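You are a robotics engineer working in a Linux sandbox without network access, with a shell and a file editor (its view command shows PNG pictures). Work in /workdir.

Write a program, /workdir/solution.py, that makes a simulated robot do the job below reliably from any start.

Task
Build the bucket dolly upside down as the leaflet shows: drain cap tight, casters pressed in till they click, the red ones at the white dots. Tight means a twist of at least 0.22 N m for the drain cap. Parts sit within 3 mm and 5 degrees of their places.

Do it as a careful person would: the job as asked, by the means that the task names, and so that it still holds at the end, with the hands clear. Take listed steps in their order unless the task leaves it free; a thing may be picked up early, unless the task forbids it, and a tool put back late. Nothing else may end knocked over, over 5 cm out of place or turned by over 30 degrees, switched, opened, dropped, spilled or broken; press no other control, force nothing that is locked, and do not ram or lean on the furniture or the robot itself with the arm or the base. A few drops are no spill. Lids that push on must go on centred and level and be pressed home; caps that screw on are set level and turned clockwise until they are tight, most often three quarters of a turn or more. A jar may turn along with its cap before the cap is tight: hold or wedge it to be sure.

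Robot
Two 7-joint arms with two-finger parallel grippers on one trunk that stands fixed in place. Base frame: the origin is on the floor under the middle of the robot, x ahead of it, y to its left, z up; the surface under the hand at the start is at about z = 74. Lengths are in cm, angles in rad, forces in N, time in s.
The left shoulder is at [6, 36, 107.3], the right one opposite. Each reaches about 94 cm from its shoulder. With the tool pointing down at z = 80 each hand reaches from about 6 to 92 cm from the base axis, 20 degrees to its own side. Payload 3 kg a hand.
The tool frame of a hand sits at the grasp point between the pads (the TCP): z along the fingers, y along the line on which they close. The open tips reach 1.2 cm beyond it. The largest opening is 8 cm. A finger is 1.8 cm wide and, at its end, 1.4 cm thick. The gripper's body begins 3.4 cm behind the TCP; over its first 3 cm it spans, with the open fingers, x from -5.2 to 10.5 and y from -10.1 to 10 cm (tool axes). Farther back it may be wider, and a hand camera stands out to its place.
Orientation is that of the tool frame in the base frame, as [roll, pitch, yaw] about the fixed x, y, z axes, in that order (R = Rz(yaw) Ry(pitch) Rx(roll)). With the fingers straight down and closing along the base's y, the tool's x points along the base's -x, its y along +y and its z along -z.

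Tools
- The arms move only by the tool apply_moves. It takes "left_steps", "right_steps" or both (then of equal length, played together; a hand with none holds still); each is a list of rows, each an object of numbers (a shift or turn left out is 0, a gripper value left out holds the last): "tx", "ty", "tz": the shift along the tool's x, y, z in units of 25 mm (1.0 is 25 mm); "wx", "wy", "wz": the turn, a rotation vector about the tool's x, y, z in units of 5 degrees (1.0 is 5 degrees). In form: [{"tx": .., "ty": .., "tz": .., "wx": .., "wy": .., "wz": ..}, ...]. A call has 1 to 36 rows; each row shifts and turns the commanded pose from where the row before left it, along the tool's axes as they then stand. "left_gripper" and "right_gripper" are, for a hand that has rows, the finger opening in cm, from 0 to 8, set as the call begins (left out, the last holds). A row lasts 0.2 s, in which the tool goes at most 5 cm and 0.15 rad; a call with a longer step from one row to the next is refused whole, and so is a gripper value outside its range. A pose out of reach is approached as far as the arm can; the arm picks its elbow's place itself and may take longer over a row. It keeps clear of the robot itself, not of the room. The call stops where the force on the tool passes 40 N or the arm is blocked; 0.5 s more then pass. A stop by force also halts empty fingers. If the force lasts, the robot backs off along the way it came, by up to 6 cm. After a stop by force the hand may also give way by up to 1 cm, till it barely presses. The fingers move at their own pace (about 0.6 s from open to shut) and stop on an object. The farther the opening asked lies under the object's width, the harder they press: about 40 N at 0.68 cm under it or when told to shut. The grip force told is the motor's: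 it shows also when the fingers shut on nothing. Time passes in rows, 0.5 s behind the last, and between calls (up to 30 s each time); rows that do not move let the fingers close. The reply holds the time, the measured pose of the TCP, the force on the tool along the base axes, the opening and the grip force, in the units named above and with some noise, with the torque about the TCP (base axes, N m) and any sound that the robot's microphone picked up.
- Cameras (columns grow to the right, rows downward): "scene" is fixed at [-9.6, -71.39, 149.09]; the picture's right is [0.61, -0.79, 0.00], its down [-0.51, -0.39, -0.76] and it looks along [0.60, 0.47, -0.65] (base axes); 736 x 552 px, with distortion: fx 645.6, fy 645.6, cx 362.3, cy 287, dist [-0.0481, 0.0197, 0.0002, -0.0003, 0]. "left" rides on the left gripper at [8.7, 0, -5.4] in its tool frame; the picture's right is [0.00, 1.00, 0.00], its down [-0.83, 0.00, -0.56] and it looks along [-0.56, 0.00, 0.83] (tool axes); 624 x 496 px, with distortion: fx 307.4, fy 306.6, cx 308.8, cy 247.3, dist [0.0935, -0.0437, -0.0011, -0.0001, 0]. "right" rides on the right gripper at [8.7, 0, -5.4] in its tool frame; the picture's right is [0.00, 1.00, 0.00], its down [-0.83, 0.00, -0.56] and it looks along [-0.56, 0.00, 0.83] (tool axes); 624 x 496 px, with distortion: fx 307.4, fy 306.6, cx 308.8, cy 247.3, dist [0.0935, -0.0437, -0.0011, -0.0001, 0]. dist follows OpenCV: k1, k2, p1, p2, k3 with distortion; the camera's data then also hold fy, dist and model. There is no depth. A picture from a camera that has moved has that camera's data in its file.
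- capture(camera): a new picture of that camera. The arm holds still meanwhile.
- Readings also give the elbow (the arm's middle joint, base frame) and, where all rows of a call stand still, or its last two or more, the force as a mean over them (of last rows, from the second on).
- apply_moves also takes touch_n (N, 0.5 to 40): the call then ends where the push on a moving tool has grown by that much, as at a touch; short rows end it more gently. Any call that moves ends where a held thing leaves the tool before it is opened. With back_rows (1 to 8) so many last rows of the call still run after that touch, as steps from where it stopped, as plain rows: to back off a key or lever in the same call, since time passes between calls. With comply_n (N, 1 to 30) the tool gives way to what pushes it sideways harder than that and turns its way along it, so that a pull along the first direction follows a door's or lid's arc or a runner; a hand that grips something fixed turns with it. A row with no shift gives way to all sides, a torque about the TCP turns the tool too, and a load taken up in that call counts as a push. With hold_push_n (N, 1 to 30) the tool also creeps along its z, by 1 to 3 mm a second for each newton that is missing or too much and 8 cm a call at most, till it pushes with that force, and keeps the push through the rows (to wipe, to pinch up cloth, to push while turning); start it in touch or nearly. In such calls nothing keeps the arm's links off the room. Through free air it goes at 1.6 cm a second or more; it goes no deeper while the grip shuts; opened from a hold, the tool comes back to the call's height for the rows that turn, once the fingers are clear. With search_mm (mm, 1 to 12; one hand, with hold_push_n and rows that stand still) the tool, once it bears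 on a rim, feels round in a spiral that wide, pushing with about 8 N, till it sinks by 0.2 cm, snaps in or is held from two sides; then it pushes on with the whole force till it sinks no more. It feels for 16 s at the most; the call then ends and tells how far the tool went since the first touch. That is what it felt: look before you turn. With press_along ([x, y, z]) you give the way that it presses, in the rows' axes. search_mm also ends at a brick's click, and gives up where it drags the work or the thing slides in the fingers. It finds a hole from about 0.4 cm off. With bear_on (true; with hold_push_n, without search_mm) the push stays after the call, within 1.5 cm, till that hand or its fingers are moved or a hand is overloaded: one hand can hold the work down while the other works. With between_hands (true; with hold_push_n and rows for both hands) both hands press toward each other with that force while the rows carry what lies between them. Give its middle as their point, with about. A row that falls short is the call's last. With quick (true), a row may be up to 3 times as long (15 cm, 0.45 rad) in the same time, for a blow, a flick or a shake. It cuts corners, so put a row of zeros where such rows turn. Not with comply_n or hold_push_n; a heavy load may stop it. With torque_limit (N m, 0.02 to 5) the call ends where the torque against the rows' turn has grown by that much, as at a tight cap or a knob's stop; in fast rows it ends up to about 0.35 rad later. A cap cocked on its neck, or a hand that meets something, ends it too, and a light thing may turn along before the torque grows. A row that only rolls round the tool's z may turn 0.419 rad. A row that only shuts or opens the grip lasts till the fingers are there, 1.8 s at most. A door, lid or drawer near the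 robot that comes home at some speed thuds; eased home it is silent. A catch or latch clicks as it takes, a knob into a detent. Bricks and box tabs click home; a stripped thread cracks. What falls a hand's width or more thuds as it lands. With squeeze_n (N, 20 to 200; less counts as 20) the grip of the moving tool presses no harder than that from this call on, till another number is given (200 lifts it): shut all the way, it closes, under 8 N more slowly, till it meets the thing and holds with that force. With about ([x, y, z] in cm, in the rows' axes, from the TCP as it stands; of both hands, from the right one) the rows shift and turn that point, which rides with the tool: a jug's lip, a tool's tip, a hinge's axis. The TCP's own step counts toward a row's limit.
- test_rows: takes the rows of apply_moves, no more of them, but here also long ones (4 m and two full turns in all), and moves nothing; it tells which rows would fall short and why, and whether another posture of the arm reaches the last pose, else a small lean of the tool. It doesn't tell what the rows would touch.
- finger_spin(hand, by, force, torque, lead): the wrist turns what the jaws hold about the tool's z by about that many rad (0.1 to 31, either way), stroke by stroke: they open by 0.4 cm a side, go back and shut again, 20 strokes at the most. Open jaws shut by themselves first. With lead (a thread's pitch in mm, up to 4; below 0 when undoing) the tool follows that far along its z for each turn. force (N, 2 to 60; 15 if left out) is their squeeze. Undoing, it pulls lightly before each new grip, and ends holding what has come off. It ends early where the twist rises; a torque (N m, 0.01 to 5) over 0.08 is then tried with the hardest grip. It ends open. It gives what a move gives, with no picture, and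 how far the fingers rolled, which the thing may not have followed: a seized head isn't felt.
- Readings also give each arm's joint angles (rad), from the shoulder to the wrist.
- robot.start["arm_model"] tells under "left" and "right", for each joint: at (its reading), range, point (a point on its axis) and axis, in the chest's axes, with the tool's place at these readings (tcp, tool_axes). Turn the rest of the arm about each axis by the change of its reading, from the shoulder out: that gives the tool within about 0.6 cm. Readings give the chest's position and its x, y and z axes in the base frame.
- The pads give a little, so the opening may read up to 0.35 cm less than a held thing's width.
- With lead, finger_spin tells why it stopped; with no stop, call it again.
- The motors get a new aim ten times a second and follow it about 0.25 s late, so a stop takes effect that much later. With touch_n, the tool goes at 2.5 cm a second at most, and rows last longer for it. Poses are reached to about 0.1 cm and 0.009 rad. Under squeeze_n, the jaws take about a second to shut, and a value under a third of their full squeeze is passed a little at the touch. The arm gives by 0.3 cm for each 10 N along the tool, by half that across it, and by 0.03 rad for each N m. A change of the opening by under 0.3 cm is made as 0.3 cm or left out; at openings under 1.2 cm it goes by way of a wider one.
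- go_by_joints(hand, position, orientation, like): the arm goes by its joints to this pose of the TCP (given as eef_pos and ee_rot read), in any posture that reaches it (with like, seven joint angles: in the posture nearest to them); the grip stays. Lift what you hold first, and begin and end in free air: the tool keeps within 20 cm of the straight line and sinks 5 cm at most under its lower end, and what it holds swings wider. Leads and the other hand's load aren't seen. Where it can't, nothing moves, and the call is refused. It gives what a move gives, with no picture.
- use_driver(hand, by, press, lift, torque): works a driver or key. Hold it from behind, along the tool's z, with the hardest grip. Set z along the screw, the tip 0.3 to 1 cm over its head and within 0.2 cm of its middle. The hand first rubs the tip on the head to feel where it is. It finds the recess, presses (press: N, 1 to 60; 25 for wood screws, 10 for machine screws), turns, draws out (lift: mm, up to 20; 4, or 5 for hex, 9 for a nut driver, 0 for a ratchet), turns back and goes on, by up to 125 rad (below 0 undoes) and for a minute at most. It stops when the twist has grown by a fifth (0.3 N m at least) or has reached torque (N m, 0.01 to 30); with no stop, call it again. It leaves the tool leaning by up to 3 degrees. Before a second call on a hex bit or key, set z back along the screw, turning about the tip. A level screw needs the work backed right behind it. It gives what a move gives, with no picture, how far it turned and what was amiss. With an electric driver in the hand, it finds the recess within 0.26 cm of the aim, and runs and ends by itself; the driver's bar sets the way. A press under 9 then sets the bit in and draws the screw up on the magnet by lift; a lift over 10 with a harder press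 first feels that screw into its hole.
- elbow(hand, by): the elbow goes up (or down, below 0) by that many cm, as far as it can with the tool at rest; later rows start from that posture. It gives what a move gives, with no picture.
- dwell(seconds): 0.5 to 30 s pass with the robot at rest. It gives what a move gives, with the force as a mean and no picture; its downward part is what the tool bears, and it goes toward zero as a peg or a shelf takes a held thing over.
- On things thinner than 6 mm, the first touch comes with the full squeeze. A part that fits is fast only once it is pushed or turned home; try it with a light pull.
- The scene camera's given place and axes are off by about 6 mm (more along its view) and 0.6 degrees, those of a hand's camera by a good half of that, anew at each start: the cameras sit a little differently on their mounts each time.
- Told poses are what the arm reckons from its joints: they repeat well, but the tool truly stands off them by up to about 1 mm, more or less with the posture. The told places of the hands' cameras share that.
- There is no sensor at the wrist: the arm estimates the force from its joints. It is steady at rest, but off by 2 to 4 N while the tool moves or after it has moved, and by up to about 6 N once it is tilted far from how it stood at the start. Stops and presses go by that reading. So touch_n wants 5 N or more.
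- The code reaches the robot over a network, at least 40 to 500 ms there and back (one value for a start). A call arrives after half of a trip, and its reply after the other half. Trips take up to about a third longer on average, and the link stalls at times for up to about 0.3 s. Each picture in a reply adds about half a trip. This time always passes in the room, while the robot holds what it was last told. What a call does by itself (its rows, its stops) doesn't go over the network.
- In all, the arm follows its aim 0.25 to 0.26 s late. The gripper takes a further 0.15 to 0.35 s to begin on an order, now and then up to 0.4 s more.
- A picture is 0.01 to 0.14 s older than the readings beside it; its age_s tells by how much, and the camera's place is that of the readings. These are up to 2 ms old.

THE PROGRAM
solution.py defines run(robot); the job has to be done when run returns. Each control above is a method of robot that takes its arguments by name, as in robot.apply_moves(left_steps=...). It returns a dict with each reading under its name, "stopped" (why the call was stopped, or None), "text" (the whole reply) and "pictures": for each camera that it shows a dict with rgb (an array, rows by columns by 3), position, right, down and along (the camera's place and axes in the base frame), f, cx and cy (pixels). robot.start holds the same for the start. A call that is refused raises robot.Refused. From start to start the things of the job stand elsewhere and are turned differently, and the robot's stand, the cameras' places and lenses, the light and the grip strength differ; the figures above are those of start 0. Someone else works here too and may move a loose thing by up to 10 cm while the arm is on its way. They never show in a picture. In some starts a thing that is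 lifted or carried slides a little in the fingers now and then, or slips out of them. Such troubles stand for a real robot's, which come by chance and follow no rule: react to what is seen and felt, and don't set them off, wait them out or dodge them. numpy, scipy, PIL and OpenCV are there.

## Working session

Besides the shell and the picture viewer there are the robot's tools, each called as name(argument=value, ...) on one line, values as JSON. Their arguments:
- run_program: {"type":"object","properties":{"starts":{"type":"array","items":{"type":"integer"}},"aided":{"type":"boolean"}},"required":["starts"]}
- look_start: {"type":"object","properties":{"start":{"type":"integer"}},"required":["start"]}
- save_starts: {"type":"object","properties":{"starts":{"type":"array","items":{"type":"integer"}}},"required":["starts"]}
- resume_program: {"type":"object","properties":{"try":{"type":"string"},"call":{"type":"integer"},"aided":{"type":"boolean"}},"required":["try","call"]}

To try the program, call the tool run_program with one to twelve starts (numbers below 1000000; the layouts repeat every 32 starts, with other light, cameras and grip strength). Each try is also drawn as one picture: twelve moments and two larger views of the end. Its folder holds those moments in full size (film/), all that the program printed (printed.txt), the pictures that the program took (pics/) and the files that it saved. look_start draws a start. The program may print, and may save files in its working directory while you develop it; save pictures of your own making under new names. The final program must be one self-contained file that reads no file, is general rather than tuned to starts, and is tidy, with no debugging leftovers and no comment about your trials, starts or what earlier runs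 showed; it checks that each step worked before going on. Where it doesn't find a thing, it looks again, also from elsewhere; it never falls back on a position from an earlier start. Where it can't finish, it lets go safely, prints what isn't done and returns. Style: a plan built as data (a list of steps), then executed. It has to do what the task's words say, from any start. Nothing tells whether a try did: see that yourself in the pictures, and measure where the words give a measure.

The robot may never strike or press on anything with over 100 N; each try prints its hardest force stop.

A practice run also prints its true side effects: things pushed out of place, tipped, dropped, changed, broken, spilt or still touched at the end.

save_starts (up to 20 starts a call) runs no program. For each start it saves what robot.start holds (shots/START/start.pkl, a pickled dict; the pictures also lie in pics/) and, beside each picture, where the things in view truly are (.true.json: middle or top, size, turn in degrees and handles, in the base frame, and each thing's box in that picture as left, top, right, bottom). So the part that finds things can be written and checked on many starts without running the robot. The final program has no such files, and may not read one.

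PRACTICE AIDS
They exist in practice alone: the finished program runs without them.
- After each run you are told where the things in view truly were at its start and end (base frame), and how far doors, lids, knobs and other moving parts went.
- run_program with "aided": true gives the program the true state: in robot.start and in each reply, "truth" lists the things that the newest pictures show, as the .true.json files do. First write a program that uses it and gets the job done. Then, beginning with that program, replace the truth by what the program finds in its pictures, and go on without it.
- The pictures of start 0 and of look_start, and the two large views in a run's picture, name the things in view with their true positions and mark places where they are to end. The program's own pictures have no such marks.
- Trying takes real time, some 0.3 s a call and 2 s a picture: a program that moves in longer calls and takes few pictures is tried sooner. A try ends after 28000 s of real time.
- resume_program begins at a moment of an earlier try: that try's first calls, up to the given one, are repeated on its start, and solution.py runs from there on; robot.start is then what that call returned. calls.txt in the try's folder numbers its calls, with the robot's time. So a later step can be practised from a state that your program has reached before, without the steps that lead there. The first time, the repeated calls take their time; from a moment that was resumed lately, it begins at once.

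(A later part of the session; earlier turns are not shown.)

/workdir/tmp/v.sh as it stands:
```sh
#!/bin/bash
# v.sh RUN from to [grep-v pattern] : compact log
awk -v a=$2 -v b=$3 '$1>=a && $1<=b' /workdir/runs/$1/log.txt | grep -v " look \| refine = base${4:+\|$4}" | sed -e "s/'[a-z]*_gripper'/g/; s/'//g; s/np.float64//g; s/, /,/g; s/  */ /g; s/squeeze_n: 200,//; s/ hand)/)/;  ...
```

```bash
cd /workdir; W=230 tmp/v.sh 017_start0 0 170 | head -230
```

```text
 1 . r7 p[19.97,-57.97,111.97] F[-0.4,-0.9,-1.2] Mz0.08 w8.0 t2.1 q[-0.6,-1.0,-0.3,2.7,-0.2,1.4,-0.7] 
 2 . l11 {g: 8.0} p[49.15,45.05,103.57] F[-0.1,0.6,0.2] Mz0.22 w8.0 t5.8 q[-0.0,-0.1,-0.1,2.3,-0.1,1.2,-0.2] 
 4 . l7 {g: 8.0} p[73.07,42.14,103.56] F[-0.1,-0.7,-0.2] Mz-0.01 w8.0 t8.9 q[-0.0,0.6,-0.1,1.2,0.0,1.5,-0.1] 
 6 . l8 {g: 8.0} p[72.88,11.95,103.69] F[0.6,0.1,0.9] Mz-0.06 w8.0 t11.5 q[0.3,0.8,0.0,0.9,0.1,1.7,0.3] 
 8 . l7 {g: 8.0} p[49.15,15.13,103.56] F[1.2,0.5,0.2] Mz0.13 w8.0 t13.9 q[0.3,-0.0,0.1,2.2,0.1,1.2,0.4] 
 10 . l13 p[19.95,57.85,111.94] F[0.0,0.1,0.5] Mz-0.02 w8.0 t18.2 q[-0.2,-1.2,-0.6,2.7,-0.5,1.6,-0.4] 
 11 . r12 {g: 8.0} p[49.07,-20.0,103.67] F[-0.9,0.4,-0.4] Mz-0.15 w8.0 t21.3 q[-0.3,-0.1,0.6,2.2,0.1,1.2,0.2] 
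 13 . r7 {g: 8.0} p[73.12,-20.0,103.61] F[-0.9,-2.3,1.4] Mz-0.06 w8.0 t23.8 q[-0.1,0.7,0.5,1.1,-0.2,1.6,0.4] 
 15 . r9 {g: 8.0} p[73.25,-52.03,103.72] F[1.6,-0.1,0.2] Mz0.0 w8.0 t26.8 q[-0.5,0.7,0.4,1.1,-0.3,1.6,-0.1] 
 17 . r7 {g: 8.0} p[49.0,-51.96,103.6] F[0.4,-1.9,2.1] Mz-0.04 w8.0 t29.3 q[-0.7,-0.1,0.4,2.2,-0.1,1.2,-0.3] 
 18 find_floor = base r0.43 [57.84,-10.81,73.99] up[0.0,0.0,1.0] yaw-0.3 
 18 find_leaflet = leaflet r0.56 [83.18,-13.11,73.96] up[-0.0,-0.0,1.0] yaw-8.3 
 19 . r8 p[20.06,-58.03,111.94] F[-1.0,-1.3,0.3] Mz-0.15 w8.0 t39.1 q[-0.9,-1.0,-0.1,2.7,-0.1,1.4,-0.9] 
 20 . l23 {g: 8.0} p[60.31,-9.33,98.16] F[-0.3,0.3,0.9] Mz-0.01 w8.0 t44.6 q[0.9,0.5,-0.2,1.6,-0.2,1.0,-1.8] 
 22 . l19 {g: 8.0} p[50.91,-6.75,96.83] F[1.6,-0.2,1.2] Mz0.0 w8.0 t49.6 q[1.1,0.3,-0.4,1.9,0.2,0.9,0.1] 
 24 . l15 {g: 8.0} p[56.28,-13.48,98.26] F[0.1,1.2,0.6] Mz0.04 w8.0 t53.7 q[1.1,0.6,-0.5,1.5,0.6,1.1,1.5] 
 26 . l3 {g: 8.0} p[57.64,-11.13,90.77] F[1.0,0.3,0.4] Mz-0.06 w8.0 t55.6 q[1.1,0.7,-0.5,1.6,0.7,1.0,1.4] 
 28 . l15 {g: 8.0} p[54.75,-9.0,90.26] F[2.3,-1.2,1.8] Mz0.14 w8.0 t59.7 q[1.0,0.6,-0.3,1.8,0.2,0.9,0.1] 
 30 . l19 {g: 8.0} p[58.08,-10.64,90.75] F[0.0,0.9,0.5] Mz0.06 w8.0 t65.3 q[0.8,0.6,-0.1,1.6,-0.3,0.8,-1.7] 
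 31 calibrate = [58.0,-10.97,74.0] up[0.0,-0.0,1.0] yaw-0.1 C[0.13 0.34 0.18] [-0.39 0.03 -0.01] [0.65 0.75 0.73 0.77 0.76 0.75 0.75 0.72]
 32 . l23 p[19.83,58.03,111.72] F[0.5,-1.4,0.1] Mz0.13 w8.0 t73.4 q[-0.2,-1.2,-0.6,2.7,-0.5,1.6,-0.4] 
 33 . r23 {g: 8.0} p[60.85,-12.62,98.39] F[-2.8,-0.8,0.3] Mz0.13 w8.0 t78.7 q[0.0,0.2,0.4,2.1,-0.4,0.8,-1.9] 
 35 . r19 {g: 8.0} p[50.93,-15.07,96.9] F[-0.5,0.0,3.2] Mz-0.05 w8.0 t83.6 q[0.1,-0.0,0.4,2.4,0.0,0.8,-0.1] 
 37 . r15 {g: 8.0} p[56.42,-8.32,98.29] F[-0.4,1.4,0.6] Mz0.0 w8.0 t87.6 q[0.1,0.2,0.3,2.1,0.2,0.9,1.4] 
 39 . r3 {g: 8.0} p[57.82,-10.7,90.86] F[-1.5,-0.9,0.7] Mz-0.03 w8.0 t89.4 q[0.1,0.3,0.4,2.1,0.2,0.8,1.3] 
 41 . r15 {g: 8.0} p[54.83,-12.79,90.19] F[0.5,0.4,1.6] Mz0.04 w8.0 t93.4 q[-0.0,0.3,0.5,2.3,-0.2,0.7,0.0] 
 43 . r19 {g: 8.0} p[58.33,-11.1,90.77] F[-0.4,0.4,1.1] Mz0.03 w8.0 t98.3 q[-0.2,0.4,0.7,2.2,-0.7,0.7,-1.6] 
 44 calibrate = [57.99,-11.09,73.97] up[0.0,0.0,1.0] yaw-0.0 C[-0.3 0.16 -0.34] [-0.14 -0.13 -0.31] [0.74 0.71 0.76 0.75 0.75 0.74 0.75 0.73]
 44 find_leaflet = leaflet r0.71 [83.66,-13.68,73.96] up[0.0,-0.0,1.0] yaw-7.8 
 44 find_floor = caster rack r0.54 [59.01,20.03,74.0] up[0.0,-0.0,1.0] yaw-0.0 
 44 find_floor = sleeve rack r0.67 [59.02,-34.55,74.0] up[-0.0,-0.0,1.0] yaw0.1 
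 44 find_all = bumper [ 55. -61. 74.]r0.82 [ 45. -61. 75.]r0.78 [ 52. -41. 75.]r0.69 [ 52. -49. 75.]r0.65 [ 64. -59. 75.]r0.57
 44 find_all = gasket [ 86. -53. 74.]r0.68
 44 find_all = drain cap [ 81. -43. 76.]r0.57
 44 find_all = red caster [54. 15. 79.]r0.46 [72. 21. 80.]r0.31
 44 examine: red caster r0.31 [73.23,20.41,75.59] up[-0.59,0.37,0.72] yaw-34.1 TRUTH d[0.41,-0.37,1.06] tilt14 yaw140.0
 45 . r23 p[19.96,-58.05,111.86] F[-1.7,0.0,-0.5] Mz-0.11 w8.0 t125.5 q[-1.0,-1.0,0.0,2.7,0.0,1.4,-1.0] 
 46 . l19 {g: 8.0} p[71.39,21.17,91.44] F[0.3,0.5,1.0] Mz-0.01 w8.0 t131.0 q[0.7,0.6,-0.4,1.8,-0.0,0.8,-1.8] 
 48 . l19 {g: 8.0} p[68.97,21.41,91.08] F[1.7,0.3,1.3] Mz0.0 w8.0 t135.9 q[0.8,0.6,-0.7,1.8,0.5,0.9,-0.1] 
 50 . l15 {g: 8.0} p[71.54,21.76,91.26] F[-1.4,1.9,0.5] Mz0.06 w8.0 t139.8 q[0.8,0.7,-0.8,1.7,0.9,1.1,1.2] 
 51 refine = red caster r0.41 [73.85,19.37,75.6] up[-0.6,0.51,0.62] yaw-39.6 TRUTH d[0.83,-0.76,0.76] tilt14 yaw140.0 moved [ 0.61 -1.04 0.01] [-5.9 -5.2 -7.3]
 51 examine = red caster r0.48 [73.78,19.5,75.49] up[-0.31,0.27,0.91] yaw140.3 TRUTH d[0.21,-0.22,0.11] tilt14 yaw140.0
 51 find_all = sleeve [ 43. -43. 76.]r0.75 [ 40. -27. 76.]r0.74 [ 69. -41. 76.]r0.59 [ 63. -43. 76.]r0.58 [ 73. -45. 76.]r0.56
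 51 find_all = strainer [ 59. -49. 75.]r0.52 [60. 9. 75.]r0.33
 51 find_all = grey caster [62. 9. 76.]r0.68 [45. 33. 75.]r0.45 [42. 18. 76.]r0.37
 51 examine: grey caster r0.45 [40.45,32.21,75.5] up[0.9,0.44,0.0] yaw-63.9 TRUTH d[-0.5,-0.18,-0.0] tilt91 yaw-65.0
 52 . l8 {g: 8.0} p[44.98,33.18,86.92] F[0.6,0.2,1.0] Mz0.08 w8.0 t160.9 q[1.2,-0.1,-1.2,2.7,0.4,0.5,1.2] 
 54 . l16 {g: 8.0} p[45.34,33.07,86.93] F[0.2,0.5,1.4] Mz0.1 w8.0 t165.9 q[1.2,0.1,-1.1,2.6,0.2,0.8,-0.1] 
 56 . l16 {g: 8.0} p[44.99,32.66,86.9] F[0.7,0.5,0.5] Mz-0.06 w8.0 t170.2 q[1.2,-0.0,-1.0,2.7,-0.6,0.6,-1.0] 
 57 refine = grey caster r0.68 [41.06,32.44,75.51] up[0.9,0.43,-0.02] yaw-64.8 TRUTH d[0.12,-0.02,-0.09] tilt91 yaw-65.0 moved [0.61 0.23 0.01] [ 0.2 1.3 -0.9]
 57 examine = grey caster r0.65 [41.05,32.44,75.5] up[0.91,0.42,-0.0] yaw-65.0 TRUTH d[0.11,-0.03,-0.0] tilt91 yaw-65.0
 57 examine: grey caster r0.37 [42.08,13.22,75.79] up[0.36,0.93,0.0] yaw159.0 TRUTH d[-0.0,-0.18,0.09] tilt91 yaw151.0
 58 . l6 {g: 8.0} p[42.26,17.53,86.9] F[0.9,1.3,0.0] Mz0.09 w8.0 t173.8 q[1.3,0.0,-0.8,2.7,-0.5,0.5,-1.1] 
 60 . l16 {g: 8.0} p[42.83,17.69,87.01] F[0.6,-0.3,1.1] Mz0.12 w8.0 t178.0 q[1.3,0.1,-0.8,2.5,0.1,0.8,-0.1] 
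 62 . l16 {g: 8.0} p[42.59,18.11,87.0] F[2.1,0.8,-0.3] Mz-0.04 w8.0 t182.2 q[1.3,0.0,-0.8,2.7,0.5,0.6,1.0] 
 63 refine = grey caster r0.72 [41.5,13.58,75.51] up[0.49,0.87,-0.01] yaw150.8 TRUTH d[0.05,0.08,-0.07] tilt91 yaw151.0 moved [-0.59 0.36 -0.28] [ 2.9 8.8 -8.3]
 63 examine = grey caster r0.69 [41.5,13.58,75.5] up[0.48,0.88,-0.0] yaw151.1 TRUTH d[0.04,0.08,-0.0] tilt91 yaw151.0
 63 seek: [(bumper,0),(gasket,0),(drain cap,0),(red caster,0),(sleeve,0),(strainer,0),(grey caster,0)]
 63 lay_out: =====
 63 sighted: grey caster at [62.3 9.5 75.5] right cost 26.9 w7.16/7.86 lean 13,13 -> table [45.2 2.2 75.5]
 64 . l13 p[20.12,58.02,112.2] F[0.8,-0.3,0.5] Mz0.11 w8.0 t199.7 q[0.2,-1.5,-0.7,2.7,-0.7,1.8,-0.1] 
 65 . r22 {g: 7.86} p[61.33,8.75,82.5] F[-1.4,-0.5,1.3] Mz0.07 w8.0 t205.3 q[-1.9,-0.9,2.5,1.6,0.5,0.7,-1.2] 
 67 . r7 {g: 7.86} p[66.94,14.49,83.42] F[-1.9,-0.7,1.8] Mz-0.02 w8.0 t207.8 q[-2.0,-1.2,2.5,1.1,0.5,0.9,-1.1] 
 68 refine = grey caster r0.77 [66.92,9.97,75.5] up[-0.91,-0.4,-0.01] yaw113.8 moved [ 0.04 -0.16 0. ] [-0.1 -0.8 -0.1]
 68 locate = True grey caster r0.77 [66.92,9.97,75.5] up[-0.91,-0.4,-0.01] yaw113.8 
 68 sighted = True
 68 take: 
 69 . r7 {g: 7.86} p[60.78,8.47,79.07] F[-1.8,0.1,-0.1] Mz0.0 w8.0 t210.6 q[-1.8,-1.0,2.4,1.6,0.6,0.7,-1.3] 
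 70 . r1 p[60.7,8.59,79.09] F[-2.4,-0.5,-0.2] Mz0.06 w8.0 t211.4 
 71 . r9 {touch_n: 8} p[61.27,8.69,76.54] F[-1.4,0.0,1.3] Mz0.04 w8.0 t214.1 
 72 . r1 {g: 0.0} p[61.27,8.68,76.54] F[-1.0,-0.1,1.3] Mz0.06 w6.97 t215.8 
 72 set_down: 
 72 enter: 
 73 . r8 {touch_n: 20} p[61.32,8.65,79.51] F[0.3,0.5,0.3] Mz-0.23 w6.97 t218.1 
 73 aim = [40.87,5.96,76.62] up[0.06,-0.22,-0.97] yaw-136.3
 74 . r14 p[40.83,5.98,80.02] F[-1.3,0.2,0.4] Mz0.07 w6.97 t221.7 q[-1.2,-0.9,2.2,2.1,0.8,0.8,-0.3] 
 75 . r27 {touch_n: 7} p[40.87,6.07,76.48] F[-1.1,-1.1,2.8] Mz0.0 w6.82 t227.9 stopped in row 27 (right): TOUCH 
 76 . r1 {g: 7.86} p[40.87,6.09,76.47] F[-0.8,-0.8,2.2] Mz0.03 w7.81 t229.0 
 77 . r5 p[40.34,6.59,79.91] F[-0.9,-0.5,1.5] Mz-0.06 w7.81 t230.6 q[-1.2,-0.9,2.2,2.1,0.8,0.9,-0.3] 
 78 . r2 p[40.86,5.94,82.6] F[0.0,0.4,-1.8] Mz-0.03 w7.81 t231.9 
 79 refine = grey caster r0.68 [44.81,1.73,75.6] up[-0.82,0.58,-0.03] yaw54.6 moved [-0.4 -0.45 0.1 ] [-1.1 -1.4 -5.4]
 79 locate = True grey caster r0.66 [44.86,1.77,75.5] up[-0.83,0.56,-0.0] yaw55.8 
 79 seek: [(grey caster,0)]
 79 carry_out: ===== strainer into the drain real 235s cpu 75s
 79 sighted: strainer at [ 59.1 -48.9 75.1] right cost 0.9 w2.60/3.90 lean 0,0 -> base [ 58. -11.1 77.9]
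 80 . r18 {g: 3.9} p[59.27,-48.92,82.66] F[1.5,-1.9,0.3] Mz0.09 w3.91 t240.5 q[-2.3,-0.8,2.1,2.1,1.1,0.9,-0.6] 
 81 refine = strainer r0.54 [59.09,-49.3,74.11] up[-0.0,-0.0,1.0] yaw4.3 TRUTH d[-0.11,-0.0,0.06] tilt0 yaw113.0 moved [-0.03 -0.39 0.11] [ 0. -0. 6.3]
 81 locate = True strainer r0.53 [59.16,-49.33,74.0] up[0.0,-0.0,1.0] yaw-2.0 TRUTH d[-0.04,-0.03,-0.05] tilt0 yaw113.0
 81 sighted = False
 81 sighted: strainer at [ 59.2 -49.3 75.2] right cost 0.9 w2.60/3.90 lean 0,0 -> base [ 58. -11.1 77.9]
 82 . r2 {g: 3.9} p[59.17,-49.34,82.67] F[2.4,-0.5,-0.3] Mz0.0 w3.91 t242.4 
 83 refine = strainer r0.60 [59.05,-49.34,74.1] up[0.0,0.0,1.0] yaw16.3 TRUTH d[-0.15,-0.04,0.05] tilt0 yaw113.0 moved [-0.11 -0.01 0.1 ] [-0. 0. 18.3]
 83 locate = True strainer r0.58 [59.13,-49.35,74.0] up[0.0,-0.0,1.0] yaw-2.0 TRUTH d[-0.07,-0.05,-0.05] tilt0 yaw113.0
 83 sighted = True
 83 take: 
 84 . r4 {g: 3.9} p[59.1,-49.4,78.22] F[-1.6,-1.5,0.9] Mz0.11 w3.91 t244.4 q[-2.4,-0.9,2.2,2.1,1.2,0.8,-0.7] 
 85 . r6 {touch_n: 8} p[59.11,-49.32,76.62] F[-0.2,-0.8,1.4] Mz0.17 w3.91 t246.3 
 86 . r1 {squeeze_n: 25,g: 0.0} p[59.11,-49.32,76.64] F[-0.1,-0.7,1.4] Mz0.16 w2.6 t248.1 
 86 enter: 
 87 . r8 {touch_n: 20} p[59.11,-49.31,79.64] F[-0.1,-1.7,-0.1] Mz-0.03 w2.6 t250.4 
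 88 . r12 p[58.04,-11.1,86.64] F[-0.5,-1.5,2.2] Mz0.06 w2.6 t253.8 q[-1.7,-0.7,2.1,2.1,0.9,0.8,-0.6] 
 89 regard_load: 
 89 snug r0.44 moved [-0.01 -0. -0.01] yaw -0.0 TRUTH d[-0.04,0.02,-0.04] tilt1 yaw160.0 PRIOR d[-0.03,0.02,-0.03] 
 89 refine = strainer r0.52 [58.07,-11.08,83.98] up[-0.01,-0.01,1.0] yaw44.9 TRUTH d[-0.04,0.01,-0.07] tilt1 yaw160.0 moved [-0. -0.01 -0.04] [ 0.2 -0.3 -0. ]
 89 regard_load = in tool: d[0.01 0. 0.01] [ 0. -0. -0.]
 89 refit = [57.97,-11.1,73.96] up[0.0,0.0,1.0] yaw-0.0 s0.71
 89 aim = [57.95,-11.11,80.54] up[-0.0,-0.0,-1.0] yaw-150.0
 90 . r2 p[57.91,-11.17,83.97] F[-2.0,1.4,-1.0] Mz0.06 w2.6 t255.6 
 91 . r1 p[58.0,-11.09,83.96] F[-1.7,0.6,-0.6] Mz0.08 w2.6 t256.4 
 92 . r24 {touch_n: 7} p[58.0,-11.08,80.81] F[-0.8,-1.5,0.6] Mz0.07 w2.6 t261.8 stopped in row 24 (right): TOUCH 
 93 . r1 p[57.94,-11.1,80.93] F[0.2,-0.1,-0.2] Mz-0.09 w2.6 t262.7 
 94 . r1 {g: 3.9} p[57.94,-11.1,80.93] F[-0.4,-0.9,0.3] Mz-0.1 w3.91 t263.9 
 95 . r5 p[57.9,-11.09,84.44] F[-0.5,-0.6,1.2] Mz-0.08 w3.91 t265.6 q[-1.7,-0.8,2.1,2.1,0.9,0.8,-0.6] 
 96 . r3 p[61.93,-11.13,87.43] F[-1.8,1.7,1.2] Mz-0.13 w3.91 t267.0 q[-1.8,-0.8,2.1,1.9,0.8,0.9,-0.6] 
 97 refit = [57.99,-11.11,73.96] up[0.0,0.0,1.0] yaw-0.0 s0.70
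 97 snug r0.61 moved [0. 0. 0.] yaw -0.0 TRUTH d[-0.01,-0.01,-0.14] tilt0 yaw160.0 PRIOR d[-0.01,-0.01,-0.14]
 97 seated = True
 97 carry_out: ===== gasket over the drain real 268s cpu 77s
 97 sighted: gasket at [ 85.9 -52.9 74.4] right cost 2.7 w0.83/2.13 lean 11,11 -> base [ 58. -11.1 77.4]
 98 . r14 {g: 2.13} p[85.48,-51.11,81.8] F[0.3,-0.4,1.9] Mz0.07 w2.11 t271.2 q[-2.9,-1.3,2.2,1.0,1.2,1.1,-0.9] 
 99 refine = gasket r0.71 [86.51,-53.22,73.87] up[-0.0,-0.0,1.0] yaw-19.3 TRUTH d[0.02,-0.03,-0.13] tilt0 yaw-100.0 moved [ 0.6 -0.36 -0.13] [ 0. -0. -18.6]
 99 locate = True gasket r0.69 [86.38,-53.23,74.0] up[0.0,-0.0,1.0] yaw-0.7 TRUTH d[-0.11,-0.03,-0.0] tilt0 yaw-100.0
 99 sighted = False
 99 sighted: gasket at [ 86.4 -53.2 74.4] right cost 2.9 w0.83/2.13 lean 11,11 -> base [ 58. -11.1 77.4]
 100 . r2 {g: 2.13} p[85.81,-51.44,81.59] F[-0.8,0.4,0.9] Mz0.02 w2.11 t273.1 
 101 refine = gasket r0.73 [86.43,-53.23,73.96] up[0.0,-0.0,1.0] yaw-0.7 TRUTH d[-0.06,-0.03,-0.04] tilt0 yaw-100.0 moved [ 0.05 0. -0.04] [ 0. 0. -0.]
 101 locate = True gasket r0.73 [86.4,-53.23,74.0] up[0.0,-0.0,1.0] yaw-0.7 TRUTH d[-0.09,-0.03,-0.0] tilt0 yaw-100.0
 101 sighted = True
 101 take: 
 102 . r4 {g: 2.13} p[85.75,-51.58,77.11] F[0.8,-1.5,1.6] Mz0.05 w2.11 t275.1 q[-2.9,-1.6,1.9,0.9,1.5,1.2,-0.9] 
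 103 . r6 {touch_n: 8} p[85.79,-51.52,75.58] F[-0.5,-0.6,2.3] Mz-0.01 w2.11 t277.1 
 104 . r1 {g: 0.0} p[85.79,-51.51,75.57] F[-0.3,-0.3,2.4] Mz-0.02 w0.68 t278.3 
 104 enter: 
 105 . r8 {touch_n: 20} p[85.79,-51.56,78.6] F[-2.0,0.5,2.0] Mz-0.01 w0.68 t280.6 
 106 . r20 p[56.42,-12.14,89.0] F[0.8,-0.7,-0.3] Mz0.06 w0.68 t285.5 q[-1.5,-1.1,1.7,2.1,1.4,1.4,-2.5] 
 107 regard_load: 
 107 snug r0.48 moved [-0. 0. 0.] yaw -0.0 TRUTH d[-0.02,0.0,0.02] tilt0 yaw6.0 PRIOR d[-0.01,0.0,0.02] ti
 107 refine = gasket r0.53 [57.87,-11.07,87.46] up[-0.0,-0.0,1.0] yaw105.0 TRUTH d[-0.03,0.03,0.06] tilt0 yaw6.0 moved [-0.02 0.03 0.03] [0.2 0.1 0. ]
 107 regard_load = in tool: d[-0. 0. -0.] [-0. 0. 0.]
 107 refit = [58.02,-11.05,73.96] up[0.0,0.0,1.0] yaw-0.0 s0.74
 107 aim = [56.56,-12.09,78.99] up[-0.1,0.17,-0.98] yaw-60.0
 108 . r5 p[56.63,-12.1,82.39] F[-2.1,-2.1,1.8] Mz-0.02 w0.68 t287.8 q[-1.6,-1.2,1.8,2.0,1.5,1.3,-2.5] 
 109 . r1 p[56.62,-12.1,82.39] F[-2.1,-2.0,2.0] Mz-0.03 w0.68 t288.6 
 110 . r24 {touch_n: 7} p[56.54,-12.07,81.68] F[-1.8,0.3,0.8] Mz0.06 w0.68 t291.0 stopped in row 9 (right): TOUCH 
 111 . r1 p[56.54,-12.08,81.77] F[-2.3,0.2,0.0] Mz0.04 w0.68 t291.9 
 112 . r1 {g: 2.13} p[56.53,-12.08,81.77] F[-2.2,-0.5,-0.4] Mz-0.01 w2.08 t293.1 
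 113 . r5 p[56.51,-12.13,85.26] F[0.0,0.0,-0.1] Mz-0.12 w2.08 t294.8 q[-1.6,-1.1,1.8,2.1,1.4,1.4,-2.5] 
 114 . r2 p[56.53,-12.11,88.26] F[0.5,0.1,-0.2] Mz0.0 w2.08 t296.1 
 115 refit = [58.04,-11.13,73.96] up[0.0,0.0,1.0] yaw-0.0 s0.75
 115 snug r0.55 moved [-0.01 0.01 0.01] yaw -0.0 TRUTH d[0.13,-0.12,0.02] tilt0 yaw5.0 PRIOR d[0.14,-0.12,0.01] t
 115 seated = True
 115 carry_out: ===== drain cap screwed tight real 297s cpu 80s
 115 sighted: drain cap at [ 81.3 -42.9 75.9] right cost 0.5 w4.20/5.50 lean 0,0 -> base [ 58. -11.1 78.2]
 116 . r16 {g: 5.5} p[81.23,-42.97,82.53] F[-0.2,0.6,-0.4] Mz-0.05 w5.49 t300.9 q[-2.6,-1.5,1.8,1.1,1.4,1.4,-1.2] 
 117 refine = drain cap r0.69 [81.59,-43.12,73.77] up[-0.0,0.0,1.0] yaw64.7 moved [ 0.3 -0.21 -0.23] [ -0. -0. -15.3]
 117 locate = True drain cap r0.63 [81.48,-43.22,74.0] up[-0.0,0.0,1.0] yaw62.4 
 117 sighted = False
 117 sighted: drain cap at [ 81.5 -43.2 75.9] right cost 0.5 w4.20/5.50 lean 0,0 -> base [ 58. -11.1 78.2]
 118 . r4 {g: 5.5} p[81.46,-43.26,82.58] F[-2.1,0.6,1.8] Mz-0.07 w5.49 t303.3 q[-2.6,-1.5,1.8,1.1,1.4,1.4,-0.8] 
 119 refine = drain cap r0.71 [81.59,-43.13,73.76] up[0.0,0.0,1.0] yaw64.3 moved [ 0.11 0.08 -0.24] [-0. 0. 1.9]
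 119 locate = True drain cap r0.71 [81.59,-43.13,73.76] up[0.0,0.0,1.0] yaw64.3 
 119 sighted = True
 119 take: 
 120 . r4 {g: 5.5} p[81.53,-43.05,79.19] F[-1.9,-0.3,1.5] Mz0.09 w5.49 t305.3 q[-2.6,-1.5,1.8,1.1,1.4,1.4,-0.9] 
 121 . r1 p[81.6,-43.13,79.2] F[-2.1,0.3,0.9] Mz0.11 w5.49 t306.1 
 122 . r10 {touch_n: 8} p[81.61,-43.14,76.43] F[-0.9,0.0,1.2] Mz0.08 w5.49 t308.8 
 123 . r1 {g: 0.0} p[81.61,-43.13,76.43] F[-1.5,0.1,0.1] Mz0.05 w4.06 t310.5 
 123 enter: 
 124 . r8 {touch_n: 20} p[81.6,-43.08,79.35] F[-0.6,-0.8,-0.3] Mz-0.13 w4.06 t312.8 
 125 . r14 p[58.07,-7.11,86.73] F[1.4,-0.5,0.3] Mz0.02 w4.06 t316.8 q[-1.5,-1.3,1.7,1.9,1.4,1.3,-0.7] 
 126 regard_load: 
 126 snug r0.29 moved [ 0. -0. 0.] yaw 0.0 PRIOR 
 126 refine = drain cap r0.64 [58.16,-7.09,84.13] up[-0.01,-0.01,1.0] yaw74.8 moved [0.1 0.02 0.07] [ 0.3 -0.6 0. ]
 126 regard_load = in tool: d[-0.07 -0.03 -0.07] [ 0.1 -0.6 -0. ]
 126 refit = [57.98,-11.07,73.96] up[0.0,0.0,1.0] yaw-0.1 s0.72
 126 aim = [57.93,-11.07,80.81] up[-0.01,-0.0,-1.0] yaw-150.1
 127 . r3 p[57.94,-11.12,84.25] F[-1.1,-0.4,0.4] Mz0.11 w4.06 t318.7 q[-1.5,-1.3,1.8,2.0,1.4,1.3,-0.8] 
 128 . r24 {touch_n: 7} p[57.92,-11.07,81.44] F[-1.5,-0.3,1.3] Mz0.05 w4.06 t323.8 stopped in row 22 (right): TOUCH 
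 129 . r1 {g: 5.5} p[57.92,-11.07,81.44] F[-2.1,-0.8,1.5] Mz0.06 w5.46 t325.1 
 130 . r12 p[57.93,-11.08,81.47] F[0.0,-0.3,1.5] Mz0.07 w5.46 t328.7 q[-2.3,-0.6,2.7,2.1,0.4,0.6,-3.6] 
 131 . r1 {g: 0.0} p[57.92,-11.06,81.45] F[0.0,-0.3,1.5] Mz0.08 w4.09 t330.4 
 132 . r36 {hold_push_n: 15,torque_limit: 0.35} p[57.96,-11.09,81.28] F[-1.8,-1.6,15.8] Mz0.0 w4.09 t338.3 q[-1.7,-0.8,2.2,2.0,1.0,0.8,-0.9] 
 132 run_down = False
 133 . r17 {hold_push_n: 15,torque_limit: 0.35} p[57.95,-10.97,81.22] F[-3.6,0.6,13.7] Mz0.08 w4.09 t342.4 q[-1.6,-1.0,2.0,2.0,1.2,1.0,0.6] 
 133 run_down = False
 134 . r2 p[57.93,-11.05,81.23] F[-0.4,1.1,3.4] Mz0.06 w4.09 t343.4 
 135 . r1 {g: 5.5} p[57.88,-11.1,81.11] F[0.3,-1.7,1.2] Mz-0.03 w5.49 t344.5 
 136 . r12 p[57.97,-11.12,81.1] F[-1.5,-0.7,0.4] Mz0.11 w5.49 t347.6 q[-2.0,-0.6,2.5,2.1,0.6,0.7,-2.9] 
 137 . r1 {g: 0.0} p[57.96,-11.12,81.09] F[-1.4,-0.8,0.4] Mz0.12 w4.12 t349.3 
 138 . r36 {hold_push_n: 15,torque_limit: 0.35} p[58.06,-11.15,80.9] F[-2.4,-3.4,13.6] Mz0.0 w4.12 t357.2 q[-1.7,-1.0,2.1,2.0,1.1,0.9,0.0] 
 138 run_down = False
 139 . r2 p[57.99,-11.13,80.9] F[1.9,-2.0,2.2] Mz-0.07 w4.12 t358.2 
 140 . r1 {g: 5.5} p[57.91,-11.12,80.79] F[-1.0,-1.5,1.5] Mz-0.08 w5.52 t359.3 
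 141 . r12 p[57.96,-11.13,80.83] F[-0.3,-0.7,-0.4] Mz-0.06 w5.52 t362.3 q[-2.1,-0.6,2.5,2.1,0.6,0.6,-3.4] 
 142 . r1 {g: 0.0} p[57.96,-11.12,80.82] F[-0.4,-0.8,-0.3] Mz-0.06 w4.12 t363.9 
 143 . r36 {hold_push_n: 15,torque_limit: 0.35} p[57.99,-11.1,80.68] F[-3.6,-1.0,13.3] Mz0.09 w4.12 t374.2 q[-1.7,-1.0,2.1,2.0,1.1,0.9,-0.5] 
 143 run_down = False
 144 . r2 p[57.99,-11.11,80.68] F[1.1,0.4,1.8] Mz-0.06 w4.12 t375.3 
 145 . r1 {g: 5.5} p[57.94,-11.15,80.53] F[-1.4,0.1,0.0] Mz-0.07 w5.52 t376.3 
 146 . r12 p[57.93,-11.16,80.61] F[-2.1,-2.0,-0.2] Mz-0.04 w5.52 t379.5 q[-2.3,-0.6,2.7,2.1,0.4,0.6,-3.6] 
 147 . r1 {g: 0.0} p[57.93,-11.15,80.62] F[-1.7,-1.7,0.0] Mz-0.05 w4.09 t381.3 
 148 . r36 {hold_push_n: 15,torque_limit: 0.35} p[58.09,-11.07,80.47] F[-1.1,-1.6,16.0] Mz0.04 w4.09 t392.3 q[-1.8,-0.9,2.2,2.0,1.0,0.8,-0.9] 
 148 run_down = False
 149 . r17 {hold_push_n: 15,torque_limit: 0.35} p[58.1,-11.13,80.41] F[-2.0,-1.0,15.6] Mz0.06 w4.06 t396.4 q[-1.7,-1.0,2.0,2.0,1.2,1.0,0.6] 
 149 run_down = False
 150 . r3 p[58.02,-11.13,80.42] F[1.0,-1.1,1.0] Mz0.07 w4.06 t397.6 q[-1.6,-1.0,2.0,2.0,1.2,1.0,0.6] 
 151 . r1 {g: 5.5} p[57.92,-11.09,80.43] F[0.0,-1.5,1.4] Mz-0.04 w5.46 t398.9 
 152 . r12 p[57.95,-11.1,80.39] F[-0.3,0.5,1.0] Mz0.1 w5.46 t402.0 q[-2.0,-0.7,2.5,2.1,0.7,0.7,-2.9] 
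 153 . r1 {g: 0.0} p[57.95,-11.09,80.38] F[-0.3,0.9,1.0] Mz0.11 w4.09 t403.7 
 154 . r36 {hold_push_n: 15,torque_limit: 0.35} p[58.1,-11.03,80.34] F[-3.2,-0.3,3.6] Mz-0.08 w4.09 t405.6 q[-2.0,-0.7,2.4,2.0,0.8,0.7,-2.5] stopped in row 6 (right): the torque grew by the amount asked 
 154 run_down = True
 155 . r1 {hold_push_n: 22} p[58.09,-11.03,80.34] F[-7.1,-1.1,17.1] Mz-0.11 w4.09 t406.5 
 156 . r2 p[58.14,-11.05,80.34] F[-6.5,-1.5,16.1] Mz0.16 w4.09 t407.5 
 157 . r2 p[58.32,-10.98,80.35] F[-1.6,-0.1,12.4] Mz0.49 w4.09 t408.6 
 158 . r2 p[58.2,-10.94,80.36] F[0.7,0.3,11.5] Mz0.46 w4.09 t409.8 
 159 . r2 p[58.21,-10.93,80.36] F[-1.8,-1.4,12.7] Mz0.67 w4.09 t410.8 
 160 . r1 p[58.2,-10.93,80.36] F[-0.3,0.4,10.7] Mz0.43 w4.09 t411.7 
 160 tighten = True
 161 . r2 p[58.17,-10.95,80.36] F[1.2,1.1,3.2] Mz0.1 w4.09 t412.7 
 162 . r1 {g: 5.5} p[58.12,-10.95,80.34] F[-0.4,-0.3,0.0] Mz0.04 w5.49 t414.4 
 163 . r5 p[58.13,-11.08,83.69] F[-1.5,-0.2,-0.8] Mz0.03 w5.49 t416.2 q[-1.9,-0.7,2.3,2.1,0.7,0.8,-2.4] 
 164 . r5 p[55.36,-13.88,86.69] F[-0.1,0.4,0.3] Mz-0.11 w5.49 t418.1 q[-1.8,-0.5,2.2,2.2,0.6,0.7,-2.4] 
 165 refit = [58.02,-10.92,73.94] up[0.0,0.0,1.0] yaw-9.5 s0.76
 165 snug r0.42 moved [ 0. -0.01 -0.01] yaw -0.3 PRIOR 
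 165 seated = True
 165 carry_out: ===== bumper over socket 1 real 492s cpu 83s
 165 sighted: bumper at [ 64.1 -59.5 74.8] right cost 1.5 w1.14/2.44 lean 0,0 -> base [ 72. -13.2 77.4]
 166 . r24 {g: 2.44} p[63.22,-61.37,81.81] F[-1.0,-1.1,-0.8] Mz0.02 w2.48 t425.3 q[-2.6,-1.1,2.0,1.8,1.2,1.1,-0.6] 
 167 refine = bumper r0.67 [64.55,-59.97,73.81] up[0.0,-0.0,1.0] yaw-4.6 TRUTH d[0.15,-0.07,-0.19] tilt0 yaw141.0 moved [ 0.43 -0.51 -0.19] [0. 0. 6.3]
 167 locate = True bumper r0.67 [64.55,-59.97,73.81] up[0.0,-0.0,1.0] yaw-10.9 TRUTH d[0.15,-0.07,-0.19] tilt0 yaw141.0
```

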